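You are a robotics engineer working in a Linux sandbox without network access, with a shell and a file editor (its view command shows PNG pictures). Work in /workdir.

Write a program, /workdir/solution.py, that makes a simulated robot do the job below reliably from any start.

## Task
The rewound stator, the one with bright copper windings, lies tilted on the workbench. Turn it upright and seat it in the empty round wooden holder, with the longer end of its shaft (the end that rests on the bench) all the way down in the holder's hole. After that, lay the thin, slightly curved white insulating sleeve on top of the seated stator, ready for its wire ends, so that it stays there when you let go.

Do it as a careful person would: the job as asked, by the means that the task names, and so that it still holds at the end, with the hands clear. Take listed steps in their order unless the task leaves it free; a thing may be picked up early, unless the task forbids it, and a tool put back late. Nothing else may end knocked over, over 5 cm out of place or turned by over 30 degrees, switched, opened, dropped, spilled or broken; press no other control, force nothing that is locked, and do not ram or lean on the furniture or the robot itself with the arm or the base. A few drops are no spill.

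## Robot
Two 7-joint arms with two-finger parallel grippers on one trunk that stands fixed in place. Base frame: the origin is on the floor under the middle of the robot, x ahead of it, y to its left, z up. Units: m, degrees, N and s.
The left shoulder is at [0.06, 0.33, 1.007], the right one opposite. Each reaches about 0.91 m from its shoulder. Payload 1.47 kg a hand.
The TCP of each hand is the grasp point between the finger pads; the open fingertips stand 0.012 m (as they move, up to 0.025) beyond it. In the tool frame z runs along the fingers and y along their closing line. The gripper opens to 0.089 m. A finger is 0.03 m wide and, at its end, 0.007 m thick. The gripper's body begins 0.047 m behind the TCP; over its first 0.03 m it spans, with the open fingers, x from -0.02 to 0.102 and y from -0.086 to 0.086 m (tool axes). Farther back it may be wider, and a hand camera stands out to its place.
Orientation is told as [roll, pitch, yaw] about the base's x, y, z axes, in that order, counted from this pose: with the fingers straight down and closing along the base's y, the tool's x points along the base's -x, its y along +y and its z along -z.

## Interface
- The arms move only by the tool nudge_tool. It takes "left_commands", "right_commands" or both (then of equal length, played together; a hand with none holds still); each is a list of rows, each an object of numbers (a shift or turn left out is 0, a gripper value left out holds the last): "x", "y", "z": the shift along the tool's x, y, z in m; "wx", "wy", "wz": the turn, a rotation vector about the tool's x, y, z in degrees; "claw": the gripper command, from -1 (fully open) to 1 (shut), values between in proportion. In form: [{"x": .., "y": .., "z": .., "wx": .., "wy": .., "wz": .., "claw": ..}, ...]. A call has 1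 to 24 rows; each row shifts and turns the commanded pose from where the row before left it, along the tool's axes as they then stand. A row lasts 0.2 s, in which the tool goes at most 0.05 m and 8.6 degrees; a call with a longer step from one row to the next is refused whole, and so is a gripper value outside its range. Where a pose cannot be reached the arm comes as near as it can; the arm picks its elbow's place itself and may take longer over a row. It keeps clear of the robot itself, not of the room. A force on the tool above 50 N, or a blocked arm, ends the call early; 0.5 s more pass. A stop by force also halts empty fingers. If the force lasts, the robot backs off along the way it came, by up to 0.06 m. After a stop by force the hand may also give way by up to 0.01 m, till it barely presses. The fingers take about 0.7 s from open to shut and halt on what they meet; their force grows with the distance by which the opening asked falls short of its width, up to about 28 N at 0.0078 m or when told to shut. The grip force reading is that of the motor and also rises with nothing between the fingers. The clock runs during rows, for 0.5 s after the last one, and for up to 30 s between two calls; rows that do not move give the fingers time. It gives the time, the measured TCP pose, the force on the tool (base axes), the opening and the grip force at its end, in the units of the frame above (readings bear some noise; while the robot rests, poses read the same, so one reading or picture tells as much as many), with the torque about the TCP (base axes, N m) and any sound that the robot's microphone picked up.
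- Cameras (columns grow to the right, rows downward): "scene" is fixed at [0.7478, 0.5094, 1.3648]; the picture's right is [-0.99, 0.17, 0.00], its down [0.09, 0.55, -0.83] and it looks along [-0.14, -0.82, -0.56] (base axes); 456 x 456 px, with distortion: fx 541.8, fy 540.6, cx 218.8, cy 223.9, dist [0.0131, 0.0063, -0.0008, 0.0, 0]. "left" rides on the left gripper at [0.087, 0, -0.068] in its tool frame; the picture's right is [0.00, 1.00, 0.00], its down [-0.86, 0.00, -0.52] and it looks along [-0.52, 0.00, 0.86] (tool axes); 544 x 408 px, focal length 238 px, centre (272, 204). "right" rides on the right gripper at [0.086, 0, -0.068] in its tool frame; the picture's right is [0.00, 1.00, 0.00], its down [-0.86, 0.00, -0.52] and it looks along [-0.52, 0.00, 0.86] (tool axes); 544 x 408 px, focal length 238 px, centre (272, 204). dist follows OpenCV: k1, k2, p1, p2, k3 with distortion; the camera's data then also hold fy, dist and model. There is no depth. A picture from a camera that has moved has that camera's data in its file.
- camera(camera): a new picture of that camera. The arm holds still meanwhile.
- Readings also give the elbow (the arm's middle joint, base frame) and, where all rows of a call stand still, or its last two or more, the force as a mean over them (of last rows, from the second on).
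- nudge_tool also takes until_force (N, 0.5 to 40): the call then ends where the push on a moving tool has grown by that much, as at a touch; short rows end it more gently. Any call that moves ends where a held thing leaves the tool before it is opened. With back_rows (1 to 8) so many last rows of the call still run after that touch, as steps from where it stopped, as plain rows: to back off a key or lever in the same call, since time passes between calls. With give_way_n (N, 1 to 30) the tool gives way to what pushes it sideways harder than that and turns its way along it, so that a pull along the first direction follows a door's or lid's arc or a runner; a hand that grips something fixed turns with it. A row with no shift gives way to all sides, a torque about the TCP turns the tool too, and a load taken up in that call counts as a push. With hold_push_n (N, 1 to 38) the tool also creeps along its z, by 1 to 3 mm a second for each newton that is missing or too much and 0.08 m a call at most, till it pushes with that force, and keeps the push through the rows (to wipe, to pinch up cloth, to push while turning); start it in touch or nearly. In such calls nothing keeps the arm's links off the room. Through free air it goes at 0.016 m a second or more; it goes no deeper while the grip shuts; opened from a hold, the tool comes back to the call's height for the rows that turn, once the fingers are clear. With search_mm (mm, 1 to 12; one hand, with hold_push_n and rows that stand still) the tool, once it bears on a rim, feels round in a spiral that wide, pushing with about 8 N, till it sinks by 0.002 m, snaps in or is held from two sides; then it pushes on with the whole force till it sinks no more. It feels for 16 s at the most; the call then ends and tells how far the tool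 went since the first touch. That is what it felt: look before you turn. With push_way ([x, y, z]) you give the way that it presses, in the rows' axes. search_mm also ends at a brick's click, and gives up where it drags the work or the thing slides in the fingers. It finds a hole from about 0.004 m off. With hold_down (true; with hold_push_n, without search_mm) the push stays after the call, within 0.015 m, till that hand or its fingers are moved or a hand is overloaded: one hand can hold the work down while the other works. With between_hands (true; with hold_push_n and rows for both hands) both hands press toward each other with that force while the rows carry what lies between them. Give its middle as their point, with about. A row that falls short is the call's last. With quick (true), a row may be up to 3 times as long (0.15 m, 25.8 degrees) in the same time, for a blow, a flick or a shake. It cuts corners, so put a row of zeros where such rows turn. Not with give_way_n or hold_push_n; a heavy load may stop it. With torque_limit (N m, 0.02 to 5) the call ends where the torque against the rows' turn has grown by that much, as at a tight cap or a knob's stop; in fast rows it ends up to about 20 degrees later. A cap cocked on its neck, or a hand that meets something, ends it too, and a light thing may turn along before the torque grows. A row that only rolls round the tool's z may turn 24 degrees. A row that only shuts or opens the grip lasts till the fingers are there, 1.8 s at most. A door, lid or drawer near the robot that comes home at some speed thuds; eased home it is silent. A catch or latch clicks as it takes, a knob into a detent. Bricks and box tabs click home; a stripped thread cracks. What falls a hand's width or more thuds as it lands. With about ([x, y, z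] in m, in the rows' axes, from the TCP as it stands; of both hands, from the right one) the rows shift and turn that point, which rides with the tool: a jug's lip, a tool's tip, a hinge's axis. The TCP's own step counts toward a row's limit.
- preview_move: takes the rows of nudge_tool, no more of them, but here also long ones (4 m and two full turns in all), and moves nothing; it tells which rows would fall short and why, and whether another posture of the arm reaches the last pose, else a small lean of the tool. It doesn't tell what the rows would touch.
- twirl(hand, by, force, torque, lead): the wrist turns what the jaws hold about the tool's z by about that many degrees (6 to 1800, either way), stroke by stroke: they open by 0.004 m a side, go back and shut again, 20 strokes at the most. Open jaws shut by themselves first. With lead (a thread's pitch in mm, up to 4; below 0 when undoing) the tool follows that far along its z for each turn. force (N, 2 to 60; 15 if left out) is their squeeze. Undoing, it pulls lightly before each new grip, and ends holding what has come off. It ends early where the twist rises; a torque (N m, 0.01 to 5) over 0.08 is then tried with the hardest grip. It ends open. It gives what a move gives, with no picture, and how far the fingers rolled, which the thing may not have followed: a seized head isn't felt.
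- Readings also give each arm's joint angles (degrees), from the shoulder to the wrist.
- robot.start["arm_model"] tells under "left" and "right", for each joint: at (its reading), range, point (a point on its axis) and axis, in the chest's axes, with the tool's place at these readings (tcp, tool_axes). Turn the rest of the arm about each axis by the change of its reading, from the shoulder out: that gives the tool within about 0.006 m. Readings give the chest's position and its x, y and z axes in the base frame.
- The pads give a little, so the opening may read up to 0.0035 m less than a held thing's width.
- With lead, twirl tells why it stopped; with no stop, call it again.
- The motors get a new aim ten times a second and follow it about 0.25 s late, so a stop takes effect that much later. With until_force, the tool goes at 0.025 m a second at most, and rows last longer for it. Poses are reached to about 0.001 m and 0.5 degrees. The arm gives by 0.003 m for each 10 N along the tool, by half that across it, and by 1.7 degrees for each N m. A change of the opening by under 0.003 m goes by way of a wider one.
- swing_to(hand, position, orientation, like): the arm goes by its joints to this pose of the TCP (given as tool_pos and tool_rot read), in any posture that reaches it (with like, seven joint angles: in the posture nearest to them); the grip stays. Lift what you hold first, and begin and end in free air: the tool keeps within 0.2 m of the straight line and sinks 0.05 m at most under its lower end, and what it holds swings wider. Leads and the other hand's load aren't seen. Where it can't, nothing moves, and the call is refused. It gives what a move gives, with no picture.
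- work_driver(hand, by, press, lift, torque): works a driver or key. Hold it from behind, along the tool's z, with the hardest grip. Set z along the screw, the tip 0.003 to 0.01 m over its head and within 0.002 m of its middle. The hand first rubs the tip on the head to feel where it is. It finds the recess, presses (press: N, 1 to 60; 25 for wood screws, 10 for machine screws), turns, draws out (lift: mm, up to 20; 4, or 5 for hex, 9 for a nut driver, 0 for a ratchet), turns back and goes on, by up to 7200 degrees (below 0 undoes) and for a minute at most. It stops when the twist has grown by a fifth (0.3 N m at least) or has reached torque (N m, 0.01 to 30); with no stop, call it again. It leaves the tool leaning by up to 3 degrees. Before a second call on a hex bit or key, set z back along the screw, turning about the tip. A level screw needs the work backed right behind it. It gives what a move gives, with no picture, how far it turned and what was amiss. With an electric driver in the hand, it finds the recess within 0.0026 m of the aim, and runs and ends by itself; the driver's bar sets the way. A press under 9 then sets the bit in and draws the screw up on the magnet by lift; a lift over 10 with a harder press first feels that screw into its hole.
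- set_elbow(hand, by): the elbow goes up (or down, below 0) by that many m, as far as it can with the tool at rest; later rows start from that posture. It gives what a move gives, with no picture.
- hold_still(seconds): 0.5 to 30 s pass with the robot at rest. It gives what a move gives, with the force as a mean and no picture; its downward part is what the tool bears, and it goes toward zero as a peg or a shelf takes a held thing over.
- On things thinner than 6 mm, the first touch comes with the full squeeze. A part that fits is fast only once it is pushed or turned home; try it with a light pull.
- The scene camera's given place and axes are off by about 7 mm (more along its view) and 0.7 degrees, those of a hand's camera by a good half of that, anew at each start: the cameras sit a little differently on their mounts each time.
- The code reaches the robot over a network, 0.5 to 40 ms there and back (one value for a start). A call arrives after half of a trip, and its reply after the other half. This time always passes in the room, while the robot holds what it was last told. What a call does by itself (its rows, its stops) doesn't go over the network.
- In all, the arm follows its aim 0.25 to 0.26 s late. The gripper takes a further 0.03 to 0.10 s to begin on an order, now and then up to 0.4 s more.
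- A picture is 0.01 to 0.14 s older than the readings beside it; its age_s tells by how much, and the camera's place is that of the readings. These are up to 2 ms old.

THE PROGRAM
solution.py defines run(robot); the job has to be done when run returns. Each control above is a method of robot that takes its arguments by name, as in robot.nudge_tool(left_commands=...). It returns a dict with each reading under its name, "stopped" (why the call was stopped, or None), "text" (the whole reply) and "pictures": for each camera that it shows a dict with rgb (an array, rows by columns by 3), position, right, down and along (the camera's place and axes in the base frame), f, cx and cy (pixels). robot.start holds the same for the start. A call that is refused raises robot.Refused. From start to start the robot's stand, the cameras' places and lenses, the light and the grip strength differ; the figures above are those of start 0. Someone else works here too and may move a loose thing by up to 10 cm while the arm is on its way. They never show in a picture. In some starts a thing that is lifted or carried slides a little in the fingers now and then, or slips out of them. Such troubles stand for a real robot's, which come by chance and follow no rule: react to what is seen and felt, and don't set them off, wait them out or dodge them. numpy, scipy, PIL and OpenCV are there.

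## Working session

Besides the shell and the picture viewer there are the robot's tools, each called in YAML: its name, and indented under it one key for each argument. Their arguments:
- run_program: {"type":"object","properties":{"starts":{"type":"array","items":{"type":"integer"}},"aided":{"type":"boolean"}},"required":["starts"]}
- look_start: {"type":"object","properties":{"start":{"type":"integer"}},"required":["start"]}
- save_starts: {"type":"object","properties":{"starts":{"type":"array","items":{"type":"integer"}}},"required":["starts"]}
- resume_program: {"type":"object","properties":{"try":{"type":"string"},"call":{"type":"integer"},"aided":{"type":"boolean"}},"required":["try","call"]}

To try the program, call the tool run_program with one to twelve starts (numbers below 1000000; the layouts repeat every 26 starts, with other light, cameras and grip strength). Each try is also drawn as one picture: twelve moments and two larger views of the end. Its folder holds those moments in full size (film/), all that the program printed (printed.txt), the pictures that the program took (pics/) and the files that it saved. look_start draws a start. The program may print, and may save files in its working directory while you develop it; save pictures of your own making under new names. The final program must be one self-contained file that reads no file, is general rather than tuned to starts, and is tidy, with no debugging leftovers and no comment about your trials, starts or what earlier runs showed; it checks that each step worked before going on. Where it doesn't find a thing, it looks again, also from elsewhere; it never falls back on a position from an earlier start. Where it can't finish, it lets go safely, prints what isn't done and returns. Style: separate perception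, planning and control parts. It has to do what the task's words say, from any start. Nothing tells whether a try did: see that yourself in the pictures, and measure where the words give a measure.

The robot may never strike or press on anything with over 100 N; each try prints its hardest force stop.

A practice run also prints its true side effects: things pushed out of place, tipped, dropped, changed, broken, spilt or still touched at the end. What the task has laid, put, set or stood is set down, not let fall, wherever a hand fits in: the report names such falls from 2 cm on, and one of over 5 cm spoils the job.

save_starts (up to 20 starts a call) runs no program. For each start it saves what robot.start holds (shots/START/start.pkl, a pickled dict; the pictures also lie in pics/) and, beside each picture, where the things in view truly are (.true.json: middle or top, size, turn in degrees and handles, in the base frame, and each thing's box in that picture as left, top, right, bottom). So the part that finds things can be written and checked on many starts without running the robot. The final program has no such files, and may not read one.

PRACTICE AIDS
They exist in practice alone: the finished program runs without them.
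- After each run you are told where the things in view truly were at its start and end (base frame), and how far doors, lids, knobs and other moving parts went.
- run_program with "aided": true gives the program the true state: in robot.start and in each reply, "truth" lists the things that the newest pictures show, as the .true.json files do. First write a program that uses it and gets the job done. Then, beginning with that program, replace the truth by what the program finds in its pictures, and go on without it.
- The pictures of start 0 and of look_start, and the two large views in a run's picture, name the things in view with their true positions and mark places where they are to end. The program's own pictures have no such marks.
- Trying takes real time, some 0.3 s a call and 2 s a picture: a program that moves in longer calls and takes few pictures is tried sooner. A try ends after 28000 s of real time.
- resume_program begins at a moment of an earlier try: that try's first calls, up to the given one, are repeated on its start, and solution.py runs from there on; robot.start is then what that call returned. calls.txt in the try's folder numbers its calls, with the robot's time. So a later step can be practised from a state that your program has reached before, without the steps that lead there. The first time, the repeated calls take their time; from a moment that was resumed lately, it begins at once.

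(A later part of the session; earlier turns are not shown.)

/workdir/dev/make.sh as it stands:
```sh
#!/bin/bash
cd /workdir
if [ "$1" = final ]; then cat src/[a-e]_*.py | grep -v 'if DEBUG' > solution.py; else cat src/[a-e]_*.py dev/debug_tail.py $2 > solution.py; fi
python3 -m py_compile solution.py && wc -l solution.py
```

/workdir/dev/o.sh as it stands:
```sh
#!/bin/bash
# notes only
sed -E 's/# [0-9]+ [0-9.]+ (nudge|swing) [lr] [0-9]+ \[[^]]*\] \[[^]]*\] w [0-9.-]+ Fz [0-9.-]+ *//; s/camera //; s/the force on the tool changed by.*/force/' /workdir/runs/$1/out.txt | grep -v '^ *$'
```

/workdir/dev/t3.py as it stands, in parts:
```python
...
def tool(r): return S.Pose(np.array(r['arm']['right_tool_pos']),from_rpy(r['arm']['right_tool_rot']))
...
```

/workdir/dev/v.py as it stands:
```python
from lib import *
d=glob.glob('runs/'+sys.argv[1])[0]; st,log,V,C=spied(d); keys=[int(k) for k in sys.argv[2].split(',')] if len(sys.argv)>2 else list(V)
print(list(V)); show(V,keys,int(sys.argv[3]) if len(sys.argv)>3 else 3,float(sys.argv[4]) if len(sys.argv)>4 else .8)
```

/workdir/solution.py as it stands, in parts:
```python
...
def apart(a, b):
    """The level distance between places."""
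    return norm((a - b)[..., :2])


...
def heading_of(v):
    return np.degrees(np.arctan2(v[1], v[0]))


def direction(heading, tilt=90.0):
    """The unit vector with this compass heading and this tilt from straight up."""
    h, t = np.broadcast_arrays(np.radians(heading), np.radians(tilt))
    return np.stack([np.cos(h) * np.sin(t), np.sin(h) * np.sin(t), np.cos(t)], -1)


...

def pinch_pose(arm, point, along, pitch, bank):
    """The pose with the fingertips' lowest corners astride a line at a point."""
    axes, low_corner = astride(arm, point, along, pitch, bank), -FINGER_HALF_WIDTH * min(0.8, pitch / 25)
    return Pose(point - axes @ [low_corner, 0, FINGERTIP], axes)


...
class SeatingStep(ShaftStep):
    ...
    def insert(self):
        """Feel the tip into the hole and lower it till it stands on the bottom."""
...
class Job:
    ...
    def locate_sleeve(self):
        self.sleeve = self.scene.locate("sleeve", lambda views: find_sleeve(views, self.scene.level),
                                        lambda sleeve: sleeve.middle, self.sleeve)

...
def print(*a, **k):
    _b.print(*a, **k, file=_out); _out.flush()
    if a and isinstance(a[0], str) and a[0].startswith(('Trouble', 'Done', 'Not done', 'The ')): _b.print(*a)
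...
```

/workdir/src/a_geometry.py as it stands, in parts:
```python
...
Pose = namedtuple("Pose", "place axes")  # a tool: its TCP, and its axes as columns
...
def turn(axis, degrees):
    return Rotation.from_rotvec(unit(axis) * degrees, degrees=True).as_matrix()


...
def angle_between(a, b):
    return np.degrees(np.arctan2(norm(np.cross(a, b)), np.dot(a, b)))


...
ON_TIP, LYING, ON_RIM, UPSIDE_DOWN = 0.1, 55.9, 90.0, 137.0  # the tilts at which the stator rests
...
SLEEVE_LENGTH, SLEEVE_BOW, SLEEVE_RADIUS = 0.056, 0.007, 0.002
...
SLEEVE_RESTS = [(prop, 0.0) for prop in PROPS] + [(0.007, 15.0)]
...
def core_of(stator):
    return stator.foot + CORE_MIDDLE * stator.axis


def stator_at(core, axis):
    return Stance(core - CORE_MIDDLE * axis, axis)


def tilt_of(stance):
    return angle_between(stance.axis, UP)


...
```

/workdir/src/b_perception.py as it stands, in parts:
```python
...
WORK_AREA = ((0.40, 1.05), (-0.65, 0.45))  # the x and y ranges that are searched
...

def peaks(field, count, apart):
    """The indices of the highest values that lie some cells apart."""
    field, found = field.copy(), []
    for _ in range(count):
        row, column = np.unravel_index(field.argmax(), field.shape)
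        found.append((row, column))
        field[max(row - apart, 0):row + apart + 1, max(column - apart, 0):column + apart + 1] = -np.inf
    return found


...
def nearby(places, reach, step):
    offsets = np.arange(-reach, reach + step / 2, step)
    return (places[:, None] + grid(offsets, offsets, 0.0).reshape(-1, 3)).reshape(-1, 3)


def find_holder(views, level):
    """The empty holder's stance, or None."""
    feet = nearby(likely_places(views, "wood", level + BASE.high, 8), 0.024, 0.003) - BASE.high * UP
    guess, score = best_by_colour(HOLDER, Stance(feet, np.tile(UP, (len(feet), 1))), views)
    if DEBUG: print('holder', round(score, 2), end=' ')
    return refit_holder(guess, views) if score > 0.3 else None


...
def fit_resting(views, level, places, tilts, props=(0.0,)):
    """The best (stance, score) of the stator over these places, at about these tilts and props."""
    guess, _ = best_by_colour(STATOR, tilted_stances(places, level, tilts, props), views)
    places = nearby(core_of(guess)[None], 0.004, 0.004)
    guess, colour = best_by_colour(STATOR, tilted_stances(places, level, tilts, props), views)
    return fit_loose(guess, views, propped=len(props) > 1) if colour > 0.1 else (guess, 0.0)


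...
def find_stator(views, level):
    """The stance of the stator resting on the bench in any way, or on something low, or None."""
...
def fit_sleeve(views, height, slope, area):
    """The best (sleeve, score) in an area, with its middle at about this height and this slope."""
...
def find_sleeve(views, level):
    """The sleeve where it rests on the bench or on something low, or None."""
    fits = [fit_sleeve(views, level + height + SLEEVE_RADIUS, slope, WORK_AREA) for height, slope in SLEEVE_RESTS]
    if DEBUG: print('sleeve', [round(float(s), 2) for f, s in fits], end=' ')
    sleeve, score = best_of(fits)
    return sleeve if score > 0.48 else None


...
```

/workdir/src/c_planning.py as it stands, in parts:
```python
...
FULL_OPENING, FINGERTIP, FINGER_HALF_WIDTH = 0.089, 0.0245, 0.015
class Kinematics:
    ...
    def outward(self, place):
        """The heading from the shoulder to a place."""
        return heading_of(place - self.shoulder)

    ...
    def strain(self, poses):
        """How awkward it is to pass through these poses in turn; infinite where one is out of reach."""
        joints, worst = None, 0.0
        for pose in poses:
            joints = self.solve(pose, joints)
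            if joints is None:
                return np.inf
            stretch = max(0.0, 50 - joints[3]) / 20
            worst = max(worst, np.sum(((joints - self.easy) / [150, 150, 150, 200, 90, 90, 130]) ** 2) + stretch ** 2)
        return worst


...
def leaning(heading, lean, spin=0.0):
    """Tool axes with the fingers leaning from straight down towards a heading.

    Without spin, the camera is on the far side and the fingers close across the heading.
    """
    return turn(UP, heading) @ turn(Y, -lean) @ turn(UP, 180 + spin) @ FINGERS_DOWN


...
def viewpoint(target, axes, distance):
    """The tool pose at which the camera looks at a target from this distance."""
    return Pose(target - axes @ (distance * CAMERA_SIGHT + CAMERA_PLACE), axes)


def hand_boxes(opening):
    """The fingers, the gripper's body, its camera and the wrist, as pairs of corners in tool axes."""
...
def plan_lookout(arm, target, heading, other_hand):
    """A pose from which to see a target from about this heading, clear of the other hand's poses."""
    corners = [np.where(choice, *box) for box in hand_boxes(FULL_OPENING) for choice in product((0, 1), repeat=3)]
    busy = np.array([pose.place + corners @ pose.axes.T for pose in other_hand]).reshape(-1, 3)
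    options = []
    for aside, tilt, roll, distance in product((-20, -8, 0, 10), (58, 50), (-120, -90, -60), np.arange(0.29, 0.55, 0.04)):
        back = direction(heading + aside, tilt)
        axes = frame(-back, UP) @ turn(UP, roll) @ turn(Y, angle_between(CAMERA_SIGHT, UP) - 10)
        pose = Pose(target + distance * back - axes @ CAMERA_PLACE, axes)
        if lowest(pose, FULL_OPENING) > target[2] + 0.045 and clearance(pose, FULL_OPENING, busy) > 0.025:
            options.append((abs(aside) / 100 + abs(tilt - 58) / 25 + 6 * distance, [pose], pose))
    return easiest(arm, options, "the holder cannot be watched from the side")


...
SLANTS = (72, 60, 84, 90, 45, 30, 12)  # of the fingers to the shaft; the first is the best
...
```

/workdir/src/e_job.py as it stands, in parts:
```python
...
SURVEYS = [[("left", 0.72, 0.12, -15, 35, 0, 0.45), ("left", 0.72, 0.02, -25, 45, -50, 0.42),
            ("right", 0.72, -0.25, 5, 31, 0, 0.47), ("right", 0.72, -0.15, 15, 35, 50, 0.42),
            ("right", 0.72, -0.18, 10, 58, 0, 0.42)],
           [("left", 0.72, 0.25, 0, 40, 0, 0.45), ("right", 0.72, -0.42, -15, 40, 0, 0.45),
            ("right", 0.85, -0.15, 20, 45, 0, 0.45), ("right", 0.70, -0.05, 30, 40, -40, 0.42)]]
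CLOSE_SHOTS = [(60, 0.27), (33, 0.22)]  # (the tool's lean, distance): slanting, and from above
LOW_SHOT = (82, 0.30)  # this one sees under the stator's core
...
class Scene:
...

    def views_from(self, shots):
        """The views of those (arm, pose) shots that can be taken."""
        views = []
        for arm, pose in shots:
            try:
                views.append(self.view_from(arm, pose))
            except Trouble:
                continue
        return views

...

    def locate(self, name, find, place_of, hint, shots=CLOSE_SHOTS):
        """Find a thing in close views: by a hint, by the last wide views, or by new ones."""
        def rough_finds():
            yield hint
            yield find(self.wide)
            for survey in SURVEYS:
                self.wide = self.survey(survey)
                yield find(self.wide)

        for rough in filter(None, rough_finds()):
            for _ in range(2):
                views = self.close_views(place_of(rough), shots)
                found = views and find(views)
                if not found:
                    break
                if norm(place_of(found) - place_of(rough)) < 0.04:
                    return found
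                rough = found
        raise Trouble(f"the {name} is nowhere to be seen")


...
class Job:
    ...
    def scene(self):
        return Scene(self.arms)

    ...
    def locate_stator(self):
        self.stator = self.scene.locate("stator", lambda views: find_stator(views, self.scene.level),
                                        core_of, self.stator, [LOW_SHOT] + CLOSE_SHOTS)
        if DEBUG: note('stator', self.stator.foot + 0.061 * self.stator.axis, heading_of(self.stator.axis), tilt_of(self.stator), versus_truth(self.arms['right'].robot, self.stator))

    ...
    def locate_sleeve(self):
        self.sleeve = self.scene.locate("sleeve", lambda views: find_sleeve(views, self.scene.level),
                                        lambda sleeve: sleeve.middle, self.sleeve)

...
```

```bash
cd /workdir; for s in 5; do dev/o.sh 042_start$s | sed -n '/LEANT/,$p' | head -24 | cut -c1-200; echo; done; dev/o.sh 042_start6 | sed -n '/LEANT/,$p' | grep -v '^# [0-9]* \(left\|right\) *$' | tail -12 | cut -c1-200
```

```text
LEANT [8.3, 72.1, 38.8]
right hand out of reach, approached as far as the arm can: row 5 (row 5: the arm is stretched; short by 0.008 
Trouble: laid aside on purpose.
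# 219 right 
# 222 right seated 0.4 0.47 stands [1.6, -2.6, 0.0]
sleeve 0.2 sleeve on top None
# 225 right 
# 229 right sleeve [0.52, 0.59, 0.5, 0.63] 
# 233 right 
# 237 right sleeve [0.38, 0.42, 0.4, 0.47] sleeve [0.6, 0.42, 0.32, 0.5] 
# 241 right 
# 245 right sleeve [0.51, 0.6, 0.5, 0.63] 
# 249 right 
# 253 right sleeve [0.38, 0.39, 0.38, 0.48] 
# 259 left 
# 262 left 
# 267 right 
# 270 right 
# 273 right sleeve [0.31, 0.37, 0.33, 0.42] 
# 278 left 
# 283 right 
# 286 right 
# 289 right sleeve [0.32, 0.35, 0.36, 0.34] SLEEVE [-40.3, 112.8, -2.4] (105, 0.0) true [6.1, 63.5, 5.5]
Trouble: the sleeve is nowhere to be seen.

# 136 right sleeve [0.38, 0.51, 0.37, 0.58] SLEEVE [-8.4, 65.8, 5.0] (289, 15.0) true [-11.5, 62.3, 3.7]
# 140 right sleeve 0.62 sleeve [768.1, -96.5, 771.3] seen [-1.5, 2.7, 0.0] pitch 0 over -0.021 open 0.018 bank 8.0
stopped in row 14 (right hand): force
stopped in row 5 (right hand): force
pinch [-0.4, 0.2, -2.5] 0.003
lay at -83.1301 [-0.0, -14.0] [0, 0, 0, 0, 0, 0, 2, 38, 21, 5, 0, 15, 4, 29, 0, 0, 0, 0]
# 149 right seated 0.33 0.41 before laying [-0.8, 1.3, 0.0]
stopped in row 11 (right hand): force
laid [-0.0, 0.3, 3.7] 0.003
# 161 right seated 0.42 0.47 stands [0.0, 0.4, 0.0]
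sleeve 0.48 sleeve on top [-1.6, -11.6, 0.1]
Done: the stator is seated and the sleeve lies on top of it.
```

```bash
cd /workdir; python3 dev/v.py 042_start5 225,229,233,237 4 .62 >/dev/null
```

```text
(no output)
```

View /workdir/view/sheet.png

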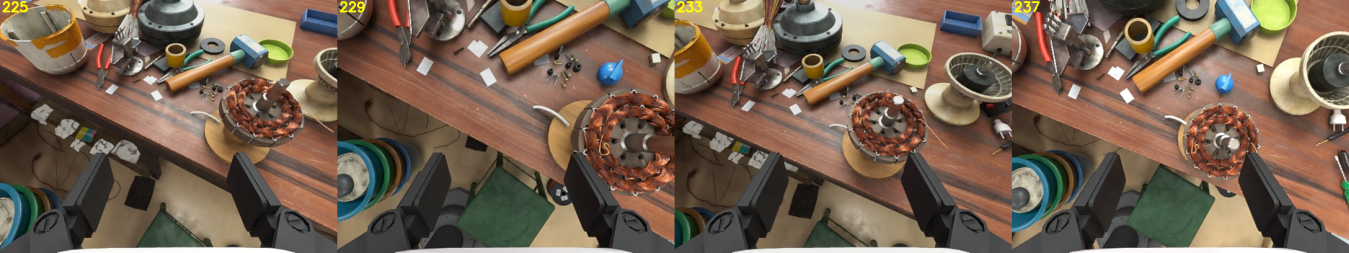

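```bash
cd /workdir; cat > /tmp/e4.py <<'EOF'
import sys; sys.path.insert(0,'dev'); from ed import *
sub(C, '''def pinch_pose(''', '''def aim_beside(place, stator):
    """Where to aim a camera, so that the seated stator does not hide a place close to it."""
    return place + max(0.0, 0.115 - apart(place, stator.foot)) * direction(heading_of(place - stator.foot))


def pinch_pose(''')
sub(J, "lambda sleeve: sleeve.middle, self.sleeve)", "lambda sleeve: aim_beside(sleeve.middle, self.seated), self.sleeve)")
EOF
python3 /tmp/e4.py; dev/make.sh final; awk 'length>110{print length": "FILENAME":"FNR}' src/*.py | wc -l;  for f in src/*.py; do grep -v 'if DEBUG' $f | awk -v f=$f 'length>112{print length": "$0}'; done; python3 - <<'EOF'
import ast,re
s=open('/workdir/solution.py').read(); t=ast.parse(s); names=set()
for n in ast.walk(t):
    if isinstance(n,(ast.FunctionDef,ast.ClassDef)): names.add(n.name)
    if isinstance(n,ast.Name) and isinstance(n.ctx,ast.Store): names.add(n.id)
    if isinstance(n,ast.alias): names.add(n.asname or n.name)
    if isinstance(n,ast.arg): names.add(n.arg)
print('once only:',[n for n in names if len(re.findall(r'\b'+re.escape(n)+r'\b',s))<2])
EOF
```

```text
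1659 solution.py
23
113:         return stator_at(core_of(guess) + v[:3], direction(heading_of(guess.axis) + v[3], tilt_of(guess) + v[4]))
118:     fits += [fit_resting(views, level, nearby(places, 0.032, 0.008), [tilt]) for tilt in (LYING, ON_RIM, UPSIDE_DOWN)]
114:     fits = [fit_sleeve(views, level + height + SLEEVE_RADIUS, slope, WORK_AREA) for height, slope in SLEEVE_RESTS]
125:     runs = np.array([[np.roll(line, (round(slope * k), k), (0, 1)) for k in steps] for slope in (-0.3, -0.15, 0, 0.15, 0.3)])
116:         return Pose(rotation @ self.tool.place + shift, rotation @ self.tool.axes), np.array(points), np.array(axes)
118:             joints = np.clip(joints + change * min(1, 25 / (np.abs(change).max() + 1e-9)), *(self.limits + [6, -6]).T)
118:             worst = max(worst, np.sum(((joints - self.easy) / [150, 150, 150, 200, 90, 90, 130]) ** 2) + stretch ** 2)
114:     corners = [np.where(choice, *box) for box in hand_boxes(FULL_OPENING) for choice in product((0, 1), repeat=3)]
122:     for aside, tilt, roll, distance in product((-20, -8, 0, 10), (58, 50), (-120, -90, -60), np.arange(0.29, 0.55, 0.04)):
130:         cost += swing / 120 + abs(slant - SLANTS[0]) / 40 + sum(angle_between(grasp.axes[:, 2], way) < 25 for way in blocked_ways)
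119:     lifted = {lean: Pose(place, turn(direction(arm.outward(place) - 90), lean) @ pose.axes) for lean in (0, 6, 12, 20)}
120:             views += self.views_from((self.arms[hand], viewpoint(np.array([x, y, self.level]), leaning(*way), distance))
119:         views = self.views_from((arm, viewpoint(target, leaning(heading, lean), distance)) for lean, distance in shots)
117:             self.watch.holder = self.scene.locate("empty holder", lambda views: find_holder(views, self.scene.level),
once only: []
```

```bash
cd /workdir; cat > /tmp/e5.py <<'EOF'
import sys; sys.path.insert(0,'dev'); from ed import *
sub(P, '''        return stator_at(core_of(guess) + v[:3], direction(heading_of(guess.axis) + v[3], tilt_of(guess) + v[4]))
''', '''        axis = direction(heading_of(guess.axis) + v[3], tilt_of(guess) + v[4])
        return stator_at(core_of(guess) + v[:3], axis)
''')
sub(P, '''    fits += [fit_resting(views, level, nearby(places, 0.032, 0.008), [tilt]) for tilt in (LYING, ON_RIM, UPSIDE_DOWN)]
''', '''    places = nearby(places, 0.032, 0.008)
    fits += [fit_resting(views, level, places, [tilt]) for tilt in (LYING, ON_RIM, UPSIDE_DOWN)]
''')
sub(P, '''    fits = [fit_sleeve(views, level + height + SLEEVE_RADIUS, slope, WORK_AREA) for height, slope in SLEEVE_RESTS]
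''', '''    flat = level + SLEEVE_RADIUS
    fits = [fit_sleeve(views, flat + height, slope, WORK_AREA) for height, slope in SLEEVE_RESTS]
''')
sub(P, '''    runs = np.array([[np.roll(line, (round(slope * k), k), (0, 1)) for k in steps] for slope in (-0.3, -0.15, 0, 0.15, 0.3)])
''', '''    runs = np.array([[np.roll(line, (round(slope * k), k), (0, 1)) for k in steps]
                     for slope in (-0.3, -0.15, 0, 0.15, 0.3)])
''')
sub(P, '''def peaks(field, count, apart):''', '''def peaks(field, count, gap):''')
sub(P, '''field[max(row - apart, 0):row + apart + 1, max(column - apart, 0):column + apart + 1]''', '''field[max(row - gap, 0):row + gap + 1, max(column - gap, 0):column + gap + 1]''')
sub(C, '''        return Pose(rotation @ self.tool.place + shift, rotation @ self.tool.axes), np.array(points), np.array(axes)
''', '''        tool = Pose(rotation @ self.tool.place + shift, rotation @ self.tool.axes)
        return tool, np.array(points), np.array(axes)
''')
sub(C, '''            joints = np.clip(joints + change * min(1, 25 / (np.abs(change).max() + 1e-9)), *(self.limits + [6, -6]).T)
''', '''            change *= min(1, 25 / (np.abs(change).max() + 1e-9))
            joints = np.clip(joints + change, *(self.limits + [6, -6]).T)
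''')
sub(C, '''            stretch = max(0.0, 50 - joints[3]) / 20
            worst = max(worst, np.sum(((joints - self.easy) / [150, 150, 150, 200, 90, 90, 130]) ** 2) + stretch ** 2)
''', '''            bends = (joints - self.easy) / [150, 150, 150, 200, 90, 90, 130]
            stretch = max(0.0, 50 - joints[3]) / 20
            worst = max(worst, np.sum(bends ** 2) + stretch ** 2)
''')
sub(C, '''    corners = [np.where(choice, *box) for box in hand_boxes(FULL_OPENING) for choice in product((0, 1), repeat=3)]
''', '''    corners = [corner for box in hand_boxes(FULL_OPENING) for corner in product(*box.T)]
''')
sub(C, '''    options = []
    for aside, tilt, roll, distance in product((-20, -8, 0, 10), (58, 50), (-120, -90, -60), np.arange(0.29, 0.55, 0.04)):
''', '''    distances, options = np.arange(0.29, 0.55, 0.04), []
    for aside, tilt, roll, distance in product((-20, -8, 0, 10), (58, 50), (-120, -90, -60), distances):
''')
sub(C, '''        cost += swing / 120 + abs(slant - SLANTS[0]) / 40 + sum(angle_between(grasp.axes[:, 2], way) < 25 for way in blocked_ways)
''', '''        cost += swing / 120 + abs(slant - SLANTS[0]) / 40
        cost += sum(angle_between(grasp.axes[:, 2], way) < 25 for way in blocked_ways)
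''')
sub(C, '''    lifted = {lean: Pose(place, turn(direction(arm.outward(place) - 90), lean) @ pose.axes) for lean in (0, 6, 12, 20)}
''', '''    hinge = direction(arm.outward(place) - 90)
    lifted = {lean: Pose(place, turn(hinge, lean) @ pose.axes) for lean in (0, 6, 12, 20)}
''')
sub(J, '''            views += self.views_from((self.arms[hand], viewpoint(np.array([x, y, self.level]), leaning(*way), distance))
                                     for who, x, y, *way, distance in shots if who == hand)
''', '''            poses = [viewpoint(np.array([x, y, self.level]), leaning(*way), distance)
                     for who, x, y, *way, distance in shots if who == hand]
            views += self.views_from(self.arms[hand], poses)
''')
sub(J, '''    def views_from(self, shots):
        """The views of those (arm, pose) shots that can be taken."""
        views = []
        for arm, pose in shots:
''', '''    def views_from(self, arm, poses):
        """The views from those of the poses that can be reached."""
        views = []
        for pose in poses:
''')
sub(J, '''        views = self.views_from((arm, viewpoint(target, leaning(heading, lean), distance)) for lean, distance in shots)
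''', '''        poses = [viewpoint(target, leaning(heading, lean), distance) for lean, distance in shots]
        views = self.views_from(arm, poses)
''')
sub(J, '''                found = find(self.wide)''' if False else '''    def locate(self, name, find, place_of, hint, shots=CLOSE_SHOTS):
        """Find a thing in close views: by a hint, by the last wide views, or by new ones."""
        def rough_finds():
            yield hint
            yield find(self.wide)
            for survey in SURVEYS:
                self.wide = self.survey(survey)
                yield find(self.wide)
''', '''    def locate(self, name, find, place_of, hint, shots=CLOSE_SHOTS):
        """Find a thing in close views: by a hint, by the last wide views, or by new ones."""
        def rough_finds():
            yield hint
            yield find(self.wide, self.level)
            for survey in SURVEYS:
                self.wide = self.survey(survey)
                yield find(self.wide, self.level)
''')
sub(J, "found = views and find(views)", "found = views and find(views, self.level)")
sub(J, '''self.scene.locate("stator", lambda views: find_stator(views, self.scene.level),
                                        core_of, self.stator, [LOW_SHOT] + CLOSE_SHOTS)''', '''self.scene.locate("stator", find_stator, core_of, self.stator, [LOW_SHOT] + CLOSE_SHOTS)''')
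sub(J, '''self.scene.locate("empty holder", lambda views: find_holder(views, self.scene.level),
                                                  mouth_of, last)''', '''self.scene.locate("empty holder", find_holder, mouth_of, last)''')
sub(J, '''self.scene.locate("sleeve", lambda views: find_sleeve(views, self.scene.level),
                                        lambda sleeve: aim_beside(sleeve.middle, self.seated), self.sleeve)''', '''self.scene.locate("sleeve", find_sleeve,
                                        lambda sleeve: aim_beside(sleeve.middle, self.seated), self.sleeve)''')
EOF
python3 /tmp/e5.py; dev/make.sh; cp -r src dev/src_backup_043
```

```text
1731 solution.py
```

run_program:
  starts: [108,109,110,111,112,113,114,115,116,117,118,119]

```text
start 108: the program did not end by itself; ended at 152 s after 90 calls; force stops 0; side effects: none; picture: runs/043_start108/film.png
truly, at the start (base frame, m): rewound stator middle [0.768, -0.234, 0.799], turned 98.0 degrees; right stator holder hole top [0.775, -0.11, 0.766], turned -90.0 degrees; curved glass sleeve middle [0.739, -0.001, 0.762]; slot paper middle [0.762, 0.151, 0.76], turned -2.0 degrees; paper press lever middle [0.806, 0.15, 0.813], turned to -0.0 degrees (shut 0.0, open 31.0)
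truly, at the end (base frame, m): rewound stator middle [0.775, -0.109, 0.827], turned 116.0 degrees; right stator holder hole top [0.775, -0.11, 0.766], turned -90.0 degrees; curved glass sleeve middle [0.739, -0.001, 0.762]; slot paper middle [0.791, 0.058, 0.76], turned -122.0 degrees; wooden stator holder middle [0.775, -0.11, 0.785], turned -90.0 degrees; paper press lever middle [0.806, 0.15, 0.813], turned to -0.0 degrees (shut 0.0, open 31.0); steel screw middle [0.834, -0.026, 0.762], turned 154.0 degrees; steel screw middle [0.834, -0.036, 0.762], turned -172.0 degrees; brass screw middle [0.834, -0.048, 0.762], turned 57.0 degrees; small rubber foot middle [0.841, -0.021, 0.764], turned -90.0 degrees; slot paper middle [0.762, 0.151, 0.76], turned -2.0 degrees; slot paper middle [0.822, 0.094, 0.76], turned -102.0 degrees; slot paper middle [0.826, 0.089, 0.761], turned -102.0 degrees; brass screw middle [0.845, -0.043, 0.762], turned 55.0 degrees; slot paper middle [0.854, -0.001, 0.76], turned -52.0 degrees; steel screw middle [0.852, -0.045, 0.762], turned 60.0 degrees
truly, parts that move: paper press lever turns from 0 (shut) to 31 (open) degrees: -0 at the start, -0 to -0 on the way, -0 at the end; combination pliers handle turns from -1 (shut) to 28 (open) degrees: -0 at the start, -0 to -0 on the way, -0 at the end; red wire stripper handle turns from 10 (shut) to -14 (open) degrees: 0 at the start, 0 to 0 on the way, 0 at the end; grey motor shaft turns from 0 (shut) to 360 (open) degrees: 0.1 at the start, 0.1 to 0.1 on the way, 0.1 at the end; green long-nose pliers handle turns from 2 (shut) to -22 (open) degrees: -0 at the start, -0 to -0 on the way, -0 at the end; fan stand spindle turns from 0 (shut) to 360 (open) degrees: -0 at the start, -0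 to -0 on the way, -0 at the end; speed switch stem turns from 0 (shut) to 135 (open) degrees: 0 at the start, 0 to 0 on the way, 0 at the end

start 109: the program ran to its end; ended at 242 s after 122 calls; force stops 0; side effects: none; picture: runs/043_start109/film.png
truly, at the start (base frame, m): rewound stator middle [0.718, -0.234, 0.799], turned 98.0 degrees; right stator holder hole top [0.725, -0.11, 0.766], turned -90.0 degrees; curved glass sleeve middle [0.689, -0.001, 0.762]; green screwdriver middle [0.739, -0.378, 0.768], turned 43.0 degrees; wooden stator holder middle [0.725, -0.11, 0.785], turned -90.0 degrees; combination pliers middle [0.738, -0.425, 0.768], turned -98.0 degrees; combination pliers handle middle [0.751, -0.451, 0.768], turned to -0.0 degrees (shut -1.0, open 28.0)
truly, at the end (base frame, m): rewound stator middle [0.726, -0.109, 0.827], turned 116.0 degrees; right stator holder hole top [0.725, -0.11, 0.766], turned -90.0 degrees; curved glass sleeve middle [0.734, -0.139, 0.855]; taped mixer shell middle [0.73, 0.301, 0.805], turned -90.0 degrees; green screwdriver middle [0.739, -0.378, 0.768], turned 43.0 degrees; combination pliers middle [0.738, -0.425, 0.768], turned -98.0 degrees; combination pliers handle middle [0.751, -0.451, 0.768], turned to -0.0 degrees (shut -1.0, open 28.0); paper press lever middle [0.756, 0.15, 0.813], turned to -0.0 degrees (shut 0.0, open 31.0); red screwdriver middle [0.822, -0.398, 0.773], turned 55.0 degrees; red wire stripper middle [0.759, 0.22, 0.765], turned -142.0 degrees; slot paper middle [0.712, 0.151, 0.76], turned -2.0 degrees
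truly, parts that move: combination pliers handle turns from -1 (shut) to 28 (open) degrees: -0 at the start, -0 to -0 on the way, -0 at the end; paper press lever turns from 0 (shut) to 31 (open) degrees: -0 at the start, -0 to -0 on the way, -0 at the end; red wire stripper handle turns from 10 (shut) to -14 (open) degrees: 0 at the start, 0 to 0 on the way, 0 at the end; grey motor shaft turns from 0 (shut) to 360 (open) degrees: 0.1 at the start, 0.1 to 0.1 on the way, 0.1 at the end; fan stand spindle turns from 0 (shut) to 360 (open) degrees: -0 at the start, -0 to -0 on the way, -0 at the end; speed switch stem turns from 0 (shut) to 135 (open) degrees: 0 at the start, 0 to 0 on the way, 0 at the end
Done: the stator is seated and the sleeve lies on top of it.

start 110: the program did not end by itself; ended at 140 s after 81 calls; force stops 0; side effects: none; picture: runs/043_start110/film.png
truly, at the start (base frame, m): rewound stator middle [0.768, -0.284, 0.799], turned 98.0 degrees; right stator holder hole top [0.775, -0.16, 0.766], turned -90.0 degrees; curved glass sleeve middle [0.739, -0.051, 0.762]
truly, at the end (base frame, m): rewound stator middle [0.774, -0.16, 0.827], turned 112.0 degrees; right stator holder hole top [0.775, -0.16, 0.766], turned -90.0 degrees; curved glass sleeve middle [0.739, -0.051, 0.762]; slot paper middle [0.791, 0.008, 0.76], turned -122.0 degrees; wooden stator holder middle [0.775, -0.16, 0.785], turned -90.0 degrees; paper press lever middle [0.806, 0.1, 0.813], turned to -0.0 degrees (shut 0.0, open 31.0); steel screw middle [0.834, -0.076, 0.762], turned 154.0 degrees; slot paper middle [0.762, 0.101, 0.76], turned -2.0 degrees; steel screw middle [0.834, -0.086, 0.762], turned -172.0 degrees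; small rubber foot middle [0.841, -0.071, 0.764], turned -90.0 degrees; brass screw middle [0.834, -0.098, 0.762], turned 57.0 degrees; slot paper middle [0.822, 0.044, 0.76], turned -102.0 degrees; slot paper middle [0.826, 0.039, 0.761], turned -102.0 degrees; brass screw middle [0.845, -0.093, 0.762], turned 55.0 degrees; slot paper middle [0.854, -0.051, 0.76], turned -52.0 degrees; steel screw middle [0.852, -0.095, 0.762], turned 60.0 degrees
truly, parts that move: paper press lever turns from 0 (shut) to 31 (open) degrees: -0 at the start, -0 to -0 on the way, -0 at the end; red wire stripper handle turns from 10 (shut) to -14 (open) degrees: 0 at the start, 0 to 0 on the way, 0 at the end; grey motor shaft turns from 0 (shut) to 360 (open) degrees: 0.1 at the start, 0.1 to 0.1 on the way, 0.1 at the end; cream motor shaft turns from 0 (shut) to 360 (open) degrees: -0 at the start, -0 to -0 on the way, -0 at the end; fan stand spindle turns from 0 (shut) to 360 (open) degrees: -0 at the start, -0 to -0 on the way, -0 at the end; combination pliers handle turns from -1 (shut) to 28 (open) degrees: -0 at the start, -0 to -0 on the way, -0 at the end; speed switch stem turns from 0 (shut) to 135 (open) degrees: 0 at the start, 0 to 0 on the way, 0 at the end; green long-nose pliers handle turns from 2 (shut) to -22 (open) degrees: -0 at the start, -0 to -0 on the way, -0 at the end

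start 111: the program ran to its end; ended at 267 s after 140 calls; force stops 0; side effects: none; picture: runs/043_start111/film.png
truly, at the start (base frame, m): rewound stator middle [0.768, -0.234, 0.799], turned 98.0 degrees; right stator holder hole top [0.775, -0.11, 0.766], turned -90.0 degrees; curved glass sleeve middle [0.739, -0.001, 0.762]; slot paper middle [0.762, 0.151, 0.76], turned -2.0 degrees; paper press lever middle [0.806, 0.15, 0.813], turned to -0.0 degrees (shut 0.0, open 31.0); green screwdriver middle [0.789, -0.378, 0.768], turned 43.0 degrees
truly, at the end (base frame, m): rewound stator middle [0.775, -0.11, 0.827], turned 115.0 degrees; right stator holder hole top [0.775, -0.11, 0.766], turned -90.0 degrees; curved glass sleeve middle [0.775, -0.135, 0.855]; taped mixer shell middle [0.78, 0.301, 0.805], turned -90.0 degrees; green screwdriver middle [0.789, -0.378, 0.768], turned 43.0 degrees; combination pliers middle [0.788, -0.425, 0.768], turned -98.0 degrees; combination pliers handle middle [0.801, -0.451, 0.768], turned to -0.0 degrees (shut -1.0, open 28.0)
truly, parts that move: paper press lever turns from 0 (shut) to 31 (open) degrees: -0 at the start, -0 to -0 on the way, -0 at the end; combination pliers handle turns from -1 (shut) to 28 (open) degrees: -0 at the start, -0 to -0 on the way, -0 at the end; red wire stripper handle turns from 10 (shut) to -14 (open) degrees: 0 at the start, 0 to 0 on the way, 0 at the end; grey motor shaft turns from 0 (shut) to 360 (open) degrees: 0.1 at the start, 0.1 to 0.1 on the way, 0.1 at the end; fan stand spindle turns from 0 (shut) to 360 (open) degrees: -0 at the start, -0 to -0 on the way, -0 at the end; speed switch stem turns from 0 (shut) to 135 (open) degrees: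 0 at the start, 0 to 0 on the way, 0 at the end
Done: the stator is seated and the sleeve lies on top of it.

start 112: the program ran to its end; ended at 501 s after 278 calls; force stops 0; side effects: none; picture: runs/043_start112/film.png
truly, at the start (base frame, m): rewound stator middle [0.718, -0.234, 0.799], turned 98.0 degrees; right stator holder hole top [0.725, -0.11, 0.766], turned -90.0 degrees; curved glass sleeve middle [0.689, -0.001, 0.762]
truly, at the end (base frame, m): rewound stator middle [0.725, -0.109, 0.827], turned 138.0 degrees; right stator holder hole top [0.725, -0.11, 0.766], turned -90.0 degrees; curved glass sleeve middle [0.711, -0.081, 0.855]; green screwdriver middle [0.739, -0.378, 0.768], turned 43.0 degrees; combination pliers middle [0.738, -0.425, 0.768], turned -98.0 degrees; combination pliers handle middle [0.751, -0.451, 0.768], turned to -0.0 degrees (shut -1.0, open 28.0); paper press lever middle [0.756, 0.15, 0.813], turned to -0.0 degrees (shut 0.0, open 31.0); red screwdriver middle [0.822, -0.398, 0.773], turned 55.0 degrees; slot paper middle [0.712, 0.151, 0.76], turned -2.0 degrees
truly, parts that move: combination pliers handle turns from -1 (shut) to 28 (open) degrees: -0 at the start, -0 to -0 on the way, -0 at the end; paper press lever turns from 0 (shut) to 31 (open) degrees: -0 at the start, -0 to -0 on the way, -0 at the end; grey motor shaft turns from 0 (shut) to 360 (open) degrees: 0.1 at the start, 0.1 to 0.1 on the way, 0.1 at the end; red wire stripper handle turns from 10 (shut) to -14 (open) degrees: 0 at the start, 0 to 0 on the way, 0 at the end; fan stand spindle turns from 0 (shut) to 360 (open) degrees: -0 at the start, -0 to -0 on the way, -0 at the end; speed switch stem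 turns from 0 (shut) to 135 (open) degrees: 0 at the start, 0 to 0 on the way, 0 at the end
Trouble: the stator slipped out of the fingers.
Trouble: the stator slipped out of the fingers.
Trouble: the stator slipped out of the fingers.
Done: the stator is seated and the sleeve lies on top of it.

start 113: the program ran to its end; ended at 232 s after 123 calls; force stops 0; side effects: none; picture: runs/043_start113/film.png
truly, at the start (base frame, m): rewound stator middle [0.768, -0.284, 0.799], turned 98.0 degrees; right stator holder hole top [0.775, -0.16, 0.766], turned -90.0 degrees; curved glass sleeve middle [0.739, -0.051, 0.762]
truly, at the end (base frame, m): rewound stator middle [0.775, -0.159, 0.827], turned 111.0 degrees; right stator holder hole top [0.775, -0.16, 0.766], turned -90.0 degrees; curved glass sleeve middle [0.775, -0.19, 0.855]; taped mixer shell middle [0.78, 0.251, 0.805], turned -90.0 degrees; green screwdriver middle [0.789, -0.428, 0.768], turned 43.0 degrees; combination pliers middle [0.788, -0.475, 0.768], turned -98.0 degrees
truly, parts that move: paper press lever turns from 0 (shut) to 31 (open) degrees: -0 at the start, -0 to -0 on the way, -0 at the end; red wire stripper handle turns from 10 (shut) to -14 (open) degrees: 0 at the start, 0 to 0 on the way, 0 at the end; grey motor shaft turns from 0 (shut) to 360 (open) degrees: 0.1 at the start, 0.1 to 0.1 on the way, 0.1 at the end; cream motor shaft turns from 0 (shut) to 360 (open) degrees: -0 at the start, -0 to -0 on the way, -0 at the end; fan stand spindle turns from 0 (shut) to 360 (open) degrees: -0 at the start, -0 to -0 on the way, -0 at the end; combination pliers handle turns from -1 (shut) to 28 (open) degrees: -0 at the start, -0 to -0 on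 the way, -0 at the end; speed switch stem turns from 0 (shut) to 135 (open) degrees: 0 at the start, 0 to 0 on the way, 0 at the end; green long-nose pliers handle turns from 2 (shut) to -22 (open) degrees: -0 at the start, -0 to -0 on the way, -0 at the end
Done: the stator is seated and the sleeve lies on top of it.

start 114: the program did not end by itself; ended at 142 s after 79 calls; force stops 0; side effects: none; picture: runs/043_start114/film.png
truly, at the start (base frame, m): rewound stator middle [0.768, -0.234, 0.799], turned 98.0 degrees; right stator holder hole top [0.775, -0.11, 0.766], turned -90.0 degrees; curved glass sleeve middle [0.739, -0.001, 0.762]
truly, at the end (base frame, m): rewound stator middle [0.775, -0.109, 0.827], turned 115.0 degrees; right stator holder hole top [0.775, -0.11, 0.766], turned -90.0 degrees; curved glass sleeve middle [0.739, -0.001, 0.762]; right stator wire end middle [0.743, -0.095, 0.859]; slot paper middle [0.791, 0.058, 0.76], turned -122.0 degrees; wooden stator holder middle [0.775, -0.11, 0.785], turned -90.0 degrees; paper press lever middle [0.806, 0.15, 0.813], turned to -0.0 degrees (shut 0.0, open 31.0); steel screw middle [0.834, -0.026, 0.762], turned 154.0 degrees; steel screw middle [0.834, -0.036, 0.762], turned -172.0 degrees; small rubber foot middle [0.841, -0.021, 0.764], turned -90.0 degrees; brass screw middle [0.834, -0.048, 0.762], turned 57.0 degrees; slot paper middle [0.762, 0.151, 0.76], turned -2.0 degrees; rusty screw middle [0.806, 0.116, 0.762], turned -30.0 degrees; slot paper middle [0.822, 0.094, 0.76], turned -102.0 degrees; slot paper middle [0.826, 0.089, 0.761], turned -102.0 degrees; brass screw middle [0.845, -0.043, 0.762], turned 55.0 degrees
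truly, parts that move: combination pliers handle turns from -1 (shut) to 28 (open) degrees: -0 at the start, -0 to -0 on the way, -0 at the end; paper press lever turns from 0 (shut) to 31 (open) degrees: -0 at the start, -0 to -0 on the way, -0 at the end; red wire stripper handle turns from 10 (shut) to -14 (open) degrees: 0 at the start, 0 to 0 on the way, 0 at the end; grey motor shaft turns from 0 (shut) to 360 (open) degrees: 0.1 at the start, 0.1 to 0.1 on the way, 0.1 at the end; fan stand spindle turns from 0 (shut) to 360 (open) degrees: -0 at the start, -0 to -0 on the way, -0 at the end; speed switch stem turns from 0 (shut) to 135 (open) degrees: 0 at the start, 0 to 0 on the way, 0 at the end

start 115: the program ran to its end; ended at 1264 s after 676 calls; force stops 0; side effects: none; picture: runs/043_start115/film.png
truly, at the start (base frame, m): rewound stator middle [0.718, -0.234, 0.799], turned 98.0 degrees; right stator holder hole top [0.725, -0.11, 0.766], turned -90.0 degrees; curved glass sleeve middle [0.689, -0.001, 0.762]; wooden stator holder middle [0.725, -0.11, 0.785], turned -90.0 degrees; paper press lever middle [0.756, 0.15, 0.813], turned to -0.0 degrees (shut 0.0, open 31.0); slot paper middle [0.712, 0.151, 0.76], turned -2.0 degrees; green screwdriver middle [0.739, -0.378, 0.768], turned 43.0 degrees; taped mixer shell middle [0.73, 0.301, 0.805], turned -90.0 degrees; combination pliers middle [0.738, -0.425, 0.768], turned -98.0 degrees; slot paper middle [0.741, 0.058, 0.76], turned -122.0 degrees
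truly, at the end (base frame, m): rewound stator middle [0.486, -0.103, 0.469], turned -158.0 degrees; right stator holder hole top [0.725, -0.108, 0.766], turned -88.0 degrees; curved glass sleeve middle [0.689, -0.001, 0.762]; taped mixer shell middle [0.73, 0.301, 0.805], turned -90.0 degrees; green screwdriver middle [0.739, -0.378, 0.768], turned 43.0 degrees; combination pliers middle [0.738, -0.425, 0.768], turned -98.0 degrees; combination pliers handle middle [0.751, -0.451, 0.768], turned to -0.0 degrees (shut -1.0, open 28.0); paper press lever middle [0.756, 0.15, 0.813], turned to -0.0 degrees (shut 0.0, open 31.0); red screwdriver middle [0.822, -0.398, 0.773], turned 55.0 degrees; red wire stripper middle [0.759, 0.22, 0.765], turned -142.0 degrees; slot paper middle [0.712, 0.151, 0.76], turned -2.0 degrees
truly, parts that move: paper press lever turns from 0 (shut) to 31 (open) degrees: -0 at the start, -0 to -0 on the way, -0 at the end; combination pliers handle turns from -1 (shut) to 28 (open) degrees: -0 at the start, -0 to -0 on the way, -0 at the end; red wire stripper handle turns from 10 (shut) to -14 (open) degrees: 0 at the start, 0 to 0 on the way, 0 at the end; grey motor shaft turns from 0 (shut) to 360 (open) degrees: 0.1 at the start, 0.1 to 0.1 on the way, 0.1 at the end; green long-nose pliers handle turns from 2 (shut) to -22 (open) degrees: -0 at the start, -0 to -0 on the way, -0 at the end; fan stand spindle turns from 0 (shut) to 360 (open) degrees: -0 at the start, -0 to -0 on the way, -0 at the end; speed switch stem turns from 0 (shut) to 135 (open) degrees: 0 at the start, 0 to 0 on the way, 0 at the end; cream motor shaft turns from 0 (shut) to 360 (open) degrees: -0 at the start, -0 to -0 on the way, -0 at the end
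Trouble: the stator slipped out of the fingers.
Trouble: the stator slipped out of the fingers.
Trouble: the stator is nowhere to be seen.
Trouble: the stator is nowhere to be seen.
Trouble: the stator is nowhere to be seen.
Trouble: the stator is nowhere to be seen.
Trouble: the stator is nowhere to be seen.
Trouble: the stator is nowhere to be seen.
Trouble: the stator is nowhere to be seen.
Trouble: the stator is nowhere to be seen.
Trouble: the stator is nowhere to be seen.
Trouble: the stator is nowhere to be seen.
Not done: the stator is not seated, and the sleeve is not laid on it.

start 116: the program ran to its end; ended at 312 s after 164 calls; force stops 0; side effects: none; picture: runs/043_start116/film.png
truly, at the start (base frame, m): rewound stator middle [0.768, -0.284, 0.799], turned 98.0 degrees; right stator holder hole top [0.775, -0.16, 0.766], turned -90.0 degrees; curved glass sleeve middle [0.739, -0.051, 0.762]; right stator wire end middle [0.778, -0.257, 0.836]; left stator wire end middle [0.785, -0.307, 0.836]; paper press lever middle [0.806, 0.1, 0.813], turned to -0.0 degrees (shut 0.0, open 31.0); slot paper middle [0.762, 0.101, 0.76], turned -2.0 degrees; taped mixer shell middle [0.78, 0.251, 0.805], turned -90.0 degrees; green screwdriver middle [0.789, -0.428, 0.768], turned 43.0 degrees; wooden stator holder middle [0.775, -0.16, 0.785], turned -90.0 degrees; rusty screw middle [0.806, 0.066, 0.762], turned -30.0 degrees; slot paper middle [0.791, 0.008, 0.76], turned -122.0 degrees; slot paper press middle [0.841, 0.107, 0.793], turned -90.0 degrees; red wire stripper middle [0.809, 0.17, 0.765], turned -142.0 degrees
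truly, at the end (base frame, m): rewound stator middle [0.775, -0.161, 0.827], turned 111.0 degrees; right stator holder hole top [0.775, -0.16, 0.766], turned -90.0 degrees; curved glass sleeve middle [0.758, -0.143, 0.855]; right stator wire end middle [0.739, -0.128, 0.846]; taped mixer shell middle [0.78, 0.251, 0.805], turned -90.0 degrees; green screwdriver middle [0.789, -0.428, 0.768], turned 43.0 degrees; combination pliers middle [0.788, -0.475, 0.768], turned -98.0 degrees
truly, parts that move: paper press lever turns from 0 (shut) to 31 (open) degrees: -0 at the start, -0 to -0 on the way, -0 at the end; red wire stripper handle turns from 10 (shut) to -14 (open) degrees: 0 at the start, 0 to 0 on the way, 0 at the end; cream motor shaft turns from 0 (shut) to 360 (open) degrees: -0 at the start, -0 to -0 on the way, -0 at the end; grey motor shaft turns from 0 (shut) to 360 (open) degrees: 0.1 at the start, 0.1 to 0.1 on the way, 0.1 at the end; fan stand spindle turns from 0 (shut) to 360 (open) degrees: -0 at the start, -0 to -0 on the way, -0 at the end; combination pliers handle turns from -1 (shut) to 28 (open) degrees: -0 at the start, -0 to -0 on the way, -0 at the end; speed switch stem turns from 0 (shut) to 135 (open) degrees: 0 at the start, 0 to 0 on the way, 0 at the end
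Trouble: the stator slipped out of the fingers.
Done: the stator is seated and the sleeve lies on top of it.

start 117: the program did not end by itself; ended at 148 s after 79 calls; force stops 0; side effects: none; picture: runs/043_start117/film.png
truly, at the start (base frame, m): rewound stator middle [0.768, -0.234, 0.799], turned 98.0 degrees; right stator holder hole top [0.775, -0.11, 0.766], turned -90.0 degrees; curved glass sleeve middle [0.739, -0.001, 0.762]
truly, at the end (base frame, m): rewound stator middle [0.776, -0.11, 0.827], turned 114.0 degrees; right stator holder hole top [0.775, -0.11, 0.766], turned -90.0 degrees; curved glass sleeve middle [0.739, -0.001, 0.762]; slot paper middle [0.791, 0.058, 0.76], turned -122.0 degrees; wooden stator holder middle [0.775, -0.11, 0.785], turned -90.0 degrees; paper press lever middle [0.806, 0.15, 0.813], turned to -0.0 degrees (shut 0.0, open 31.0); steel screw middle [0.834, -0.026, 0.762], turned 154.0 degrees; steel screw middle [0.834, -0.036, 0.762], turned -172.0 degrees; brass screw middle [0.834, -0.048, 0.762], turned 57.0 degrees; small rubber foot middle [0.841, -0.021, 0.764], turned -90.0 degrees; slot paper middle [0.762, 0.151, 0.76], turned -2.0 degrees; slot paper middle [0.822, 0.094, 0.76], turned -102.0 degrees; slot paper middle [0.826, 0.089, 0.761], turned -102.0 degrees; brass screw middle [0.845, -0.043, 0.762], turned 55.0 degrees; slot paper middle [0.854, -0.001, 0.76], turned -52.0 degrees; steel screw middle [0.852, -0.045, 0.762], turned 60.0 degrees
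truly, parts that move: combination pliers handle turns from -1 (shut) to 28 (open) degrees: -0 at the start, -0 to -0 on the way, -0 at the end; paper press lever turns from 0 (shut) to 31 (open) degrees: -0 at the start, -0 to -0 on the way, -0 at the end; red wire stripper handle turns from 10 (shut) to -14 (open) degrees: 0 at the start, 0 to 0 on the way, 0 at the end; grey motor shaft turns from 0 (shut) to 360 (open) degrees: 0.1 at the start, 0.1 to 0.1 on the way, 0.1 at the end; fan stand spindle turns from 0 (shut) to 360 (open) degrees: -0 at the start, -0 to -0 on the way, -0 at the end; speed switch stem turns from 0 (shut) to 135 (open) degrees: 0 at the start, 0 to 0 on the way, 0 at the end; green long-nose pliers handle turns from 2 (shut) to -22 (open) degrees: -0 at the start, -0 to -0 on the way, -0 at the end

start 118: the program ran to its end; ended at 240 s after 122 calls; force stops 0; side effects: none; picture: runs/043_start118/film.png
truly, at the start (base frame, m): rewound stator middle [0.718, -0.234, 0.799], turned 98.0 degrees; right stator holder hole top [0.725, -0.11, 0.766], turned -90.0 degrees; curved glass sleeve middle [0.689, -0.001, 0.762]
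truly, at the end (base frame, m): rewound stator middle [0.726, -0.11, 0.827], turned 115.0 degrees; right stator holder hole top [0.725, -0.11, 0.766], turned -90.0 degrees; curved glass sleeve middle [0.736, -0.133, 0.855]; taped mixer shell middle [0.73, 0.301, 0.805], turned -90.0 degrees; green screwdriver middle [0.739, -0.378, 0.768], turned 43.0 degrees; right stator wire end middle [0.694, -0.096, 0.859]; combination pliers middle [0.738, -0.425, 0.768], turned -98.0 degrees; combination pliers handle middle [0.751, -0.451, 0.768], turned to -0.0 degrees (shut -1.0, open 28.0); paper press lever middle [0.756, 0.15, 0.813], turned to -0.0 degrees (shut 0.0, open 31.0); red wire stripper middle [0.759, 0.22, 0.765], turned -142.0 degrees; red screwdriver middle [0.822, -0.398, 0.773], turned 55.0 degrees; slot paper middle [0.712, 0.151, 0.76], turned -2.0 degrees
truly, parts that move: combination pliers handle turns from -1 (shut) to 28 (open) degrees: -0 at the start, -0 to -0 on the way, -0 at the end; paper press lever turns from 0 (shut) to 31 (open) degrees: -0 at the start, -0 to -0 on the way, -0 at the end; grey motor shaft turns from 0 (shut) to 360 (open) degrees: 0.1 at the start, 0.1 to 0.1 on the way, 0.1 at the end; red wire stripper handle turns from 10 (shut) to -14 (open) degrees: 0 at the start, 0 to 0 on the way, 0 at the end; cream motor shaft turns from 0 (shut) to 360 (open) degrees: -0 at the start, -0 to -0 on the way, -0 at the end; green long-nose pliers handle turns from 2 (shut) to -22 (open) degrees: -0 at the start, -0 to -0 on the way, -0 at the end; fan stand spindle turns from 0 (shut) to 360 (open) degrees: -0 at the start, -0 to -0 on the way, -0 at the end; speed switch stem turns from 0 (shut) to 135 (open) degrees: 0 at the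 start, 0 to 0 on the way, 0 at the end
Done: the stator is seated and the sleeve lies on top of it.

start 119: the program ran to its end; ended at 248 s after 130 calls; force stops 0; side effects: none; picture: runs/043_start119/film.png
truly, at the start (base frame, m): rewound stator middle [0.768, -0.284, 0.799], turned 98.0 degrees; right stator holder hole top [0.775, -0.16, 0.766], turned -90.0 degrees; curved glass sleeve middle [0.739, -0.051, 0.762]
truly, at the end (base frame, m): rewound stator middle [0.775, -0.16, 0.827], turned 110.0 degrees; right stator holder hole top [0.775, -0.16, 0.766], turned -90.0 degrees; curved glass sleeve middle [0.776, -0.183, 0.855]; taped mixer shell middle [0.78, 0.251, 0.805], turned -90.0 degrees; green screwdriver middle [0.789, -0.428, 0.768], turned 43.0 degrees; combination pliers middle [0.788, -0.475, 0.768], turned -98.0 degrees
truly, parts that move: paper press lever turns from 0 (shut) to 31 (open) degrees: -0 at the start, -0 to -0 on the way, -0 at the end; red wire stripper handle turns from 10 (shut) to -14 (open) degrees: 0 at the start, 0 to 0 on the way, 0 at the end; grey motor shaft turns from 0 (shut) to 360 (open) degrees: 0.1 at the start, 0.1 to 0.1 on the way, 0.1 at the end; cream motor shaft turns from 0 (shut) to 360 (open) degrees: -0 at the start, -0 to -0 on the way, -0 at the end; fan stand spindle turns from 0 (shut) to 360 (open) degrees: -0 at the start, -0 to -0 on the way, -0 at the end; combination pliers handle turns from -1 (shut) to 28 (open) degrees: -0 at the start, -0 to -0 on the way, -0 at the end; speed switch stem turns from 0 (shut) to 135 (open) degrees: 0 at the start, 0 to 0 on the way, 0 at the end; green long-nose pliers handle turns from 2 (shut) to -22 (open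) degrees: -0 at the start, -0 to -0 on the way, -0 at the end
Done: the stator is seated and the sleeve lies on top of it.
```

```bash
cd /workdir; for s in 108 110 114 117; do echo == $s; ls runs/043_start$s | tr '\n' ' '; tail -n 3 runs/043_start$s/out.txt | cut -c1-220; echo; tail -n 5 runs/043_start$s/printed.txt | cut -c1-300; tail -n 2 runs/043_start$s/calls.txt | cut -c1-200; done; free -m; nproc
```

```text
== 108
calls.txt film film.png out.txt pics printed.txt solution.py # 88 150.8 swing l 0 [666, 6, 950] [12, 24, 23, 108, 56, 0, 37] w 0.0887 Fz -0.1 
# 89 152.1 nudge l 2 [670, 5, 936] [8, 28, 28, 107, 58, -2, 33] w 0.0887 Fz 0.2 
# 90 camera left under 0.6 5.0 gap -3.2 [0.52, 0.52, 0.39, 0.37, 0.31] 

89 152.1 s nudge_tool
90 152.2 s camera
== 110
calls.txt film film.png out.txt pics printed.txt solution.py # 79 138.1 swing l 0 [671, -36, 950] [16, 28, 20, 103, 49, 2, 43] w 0.0889 Fz 0.5 
# 80 140.1 nudge l 2 [674, -39, 938] [16, 30, 21, 102, 50, 1, 41] w 0.0889 Fz -0.4 
# 81 camera left under 0.63 1.7 gap -0.2 [0.52, 0.52, 0.4, 0.4, 0.38] 

80 140.1 s nudge_tool
81 140.1 s camera
== 114
calls.txt film film.png out.txt pics printed.txt solution.py # 77 140.7 swing l 0 [665, 8, 950] [10, 25, 25, 109, 58, -1, 35] w 0.0889 Fz -0.1 
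# 78 142.0 nudge l 2 [668, 7, 936] [8, 27, 28, 108, 59, -2, 32] w 0.0889 Fz -0.5 
# 79 camera left under 0.64 0.4 gap -0.8 [0.52, 0.52, 0.39, 0.38, 0.33] 

78 142.0 s nudge_tool
79 142.0 s camera
== 117
calls.txt film film.png out.txt pics printed.txt solution.py # 77 146.4 swing l 0 [666, 6, 951] [11, 24, 24, 108, 57, 0, 36] w 0.0889 Fz 0.3 
# 78 147.8 nudge l 2 [669, 5, 938] [10, 27, 25, 107, 58, -1, 34] w 0.0889 Fz -0.6 
# 79 camera left under 0.59 5.0 gap -2.7 [0.5, 0.5, 0.35, 0.28, 0.32] 

78 147.8 s nudge_tool
79 147.8 s camera
               total        used        free      shared  buff/cache   available
Mem:            3987         353        3400          13         468        3633
Swap:              0           0           0
2
```

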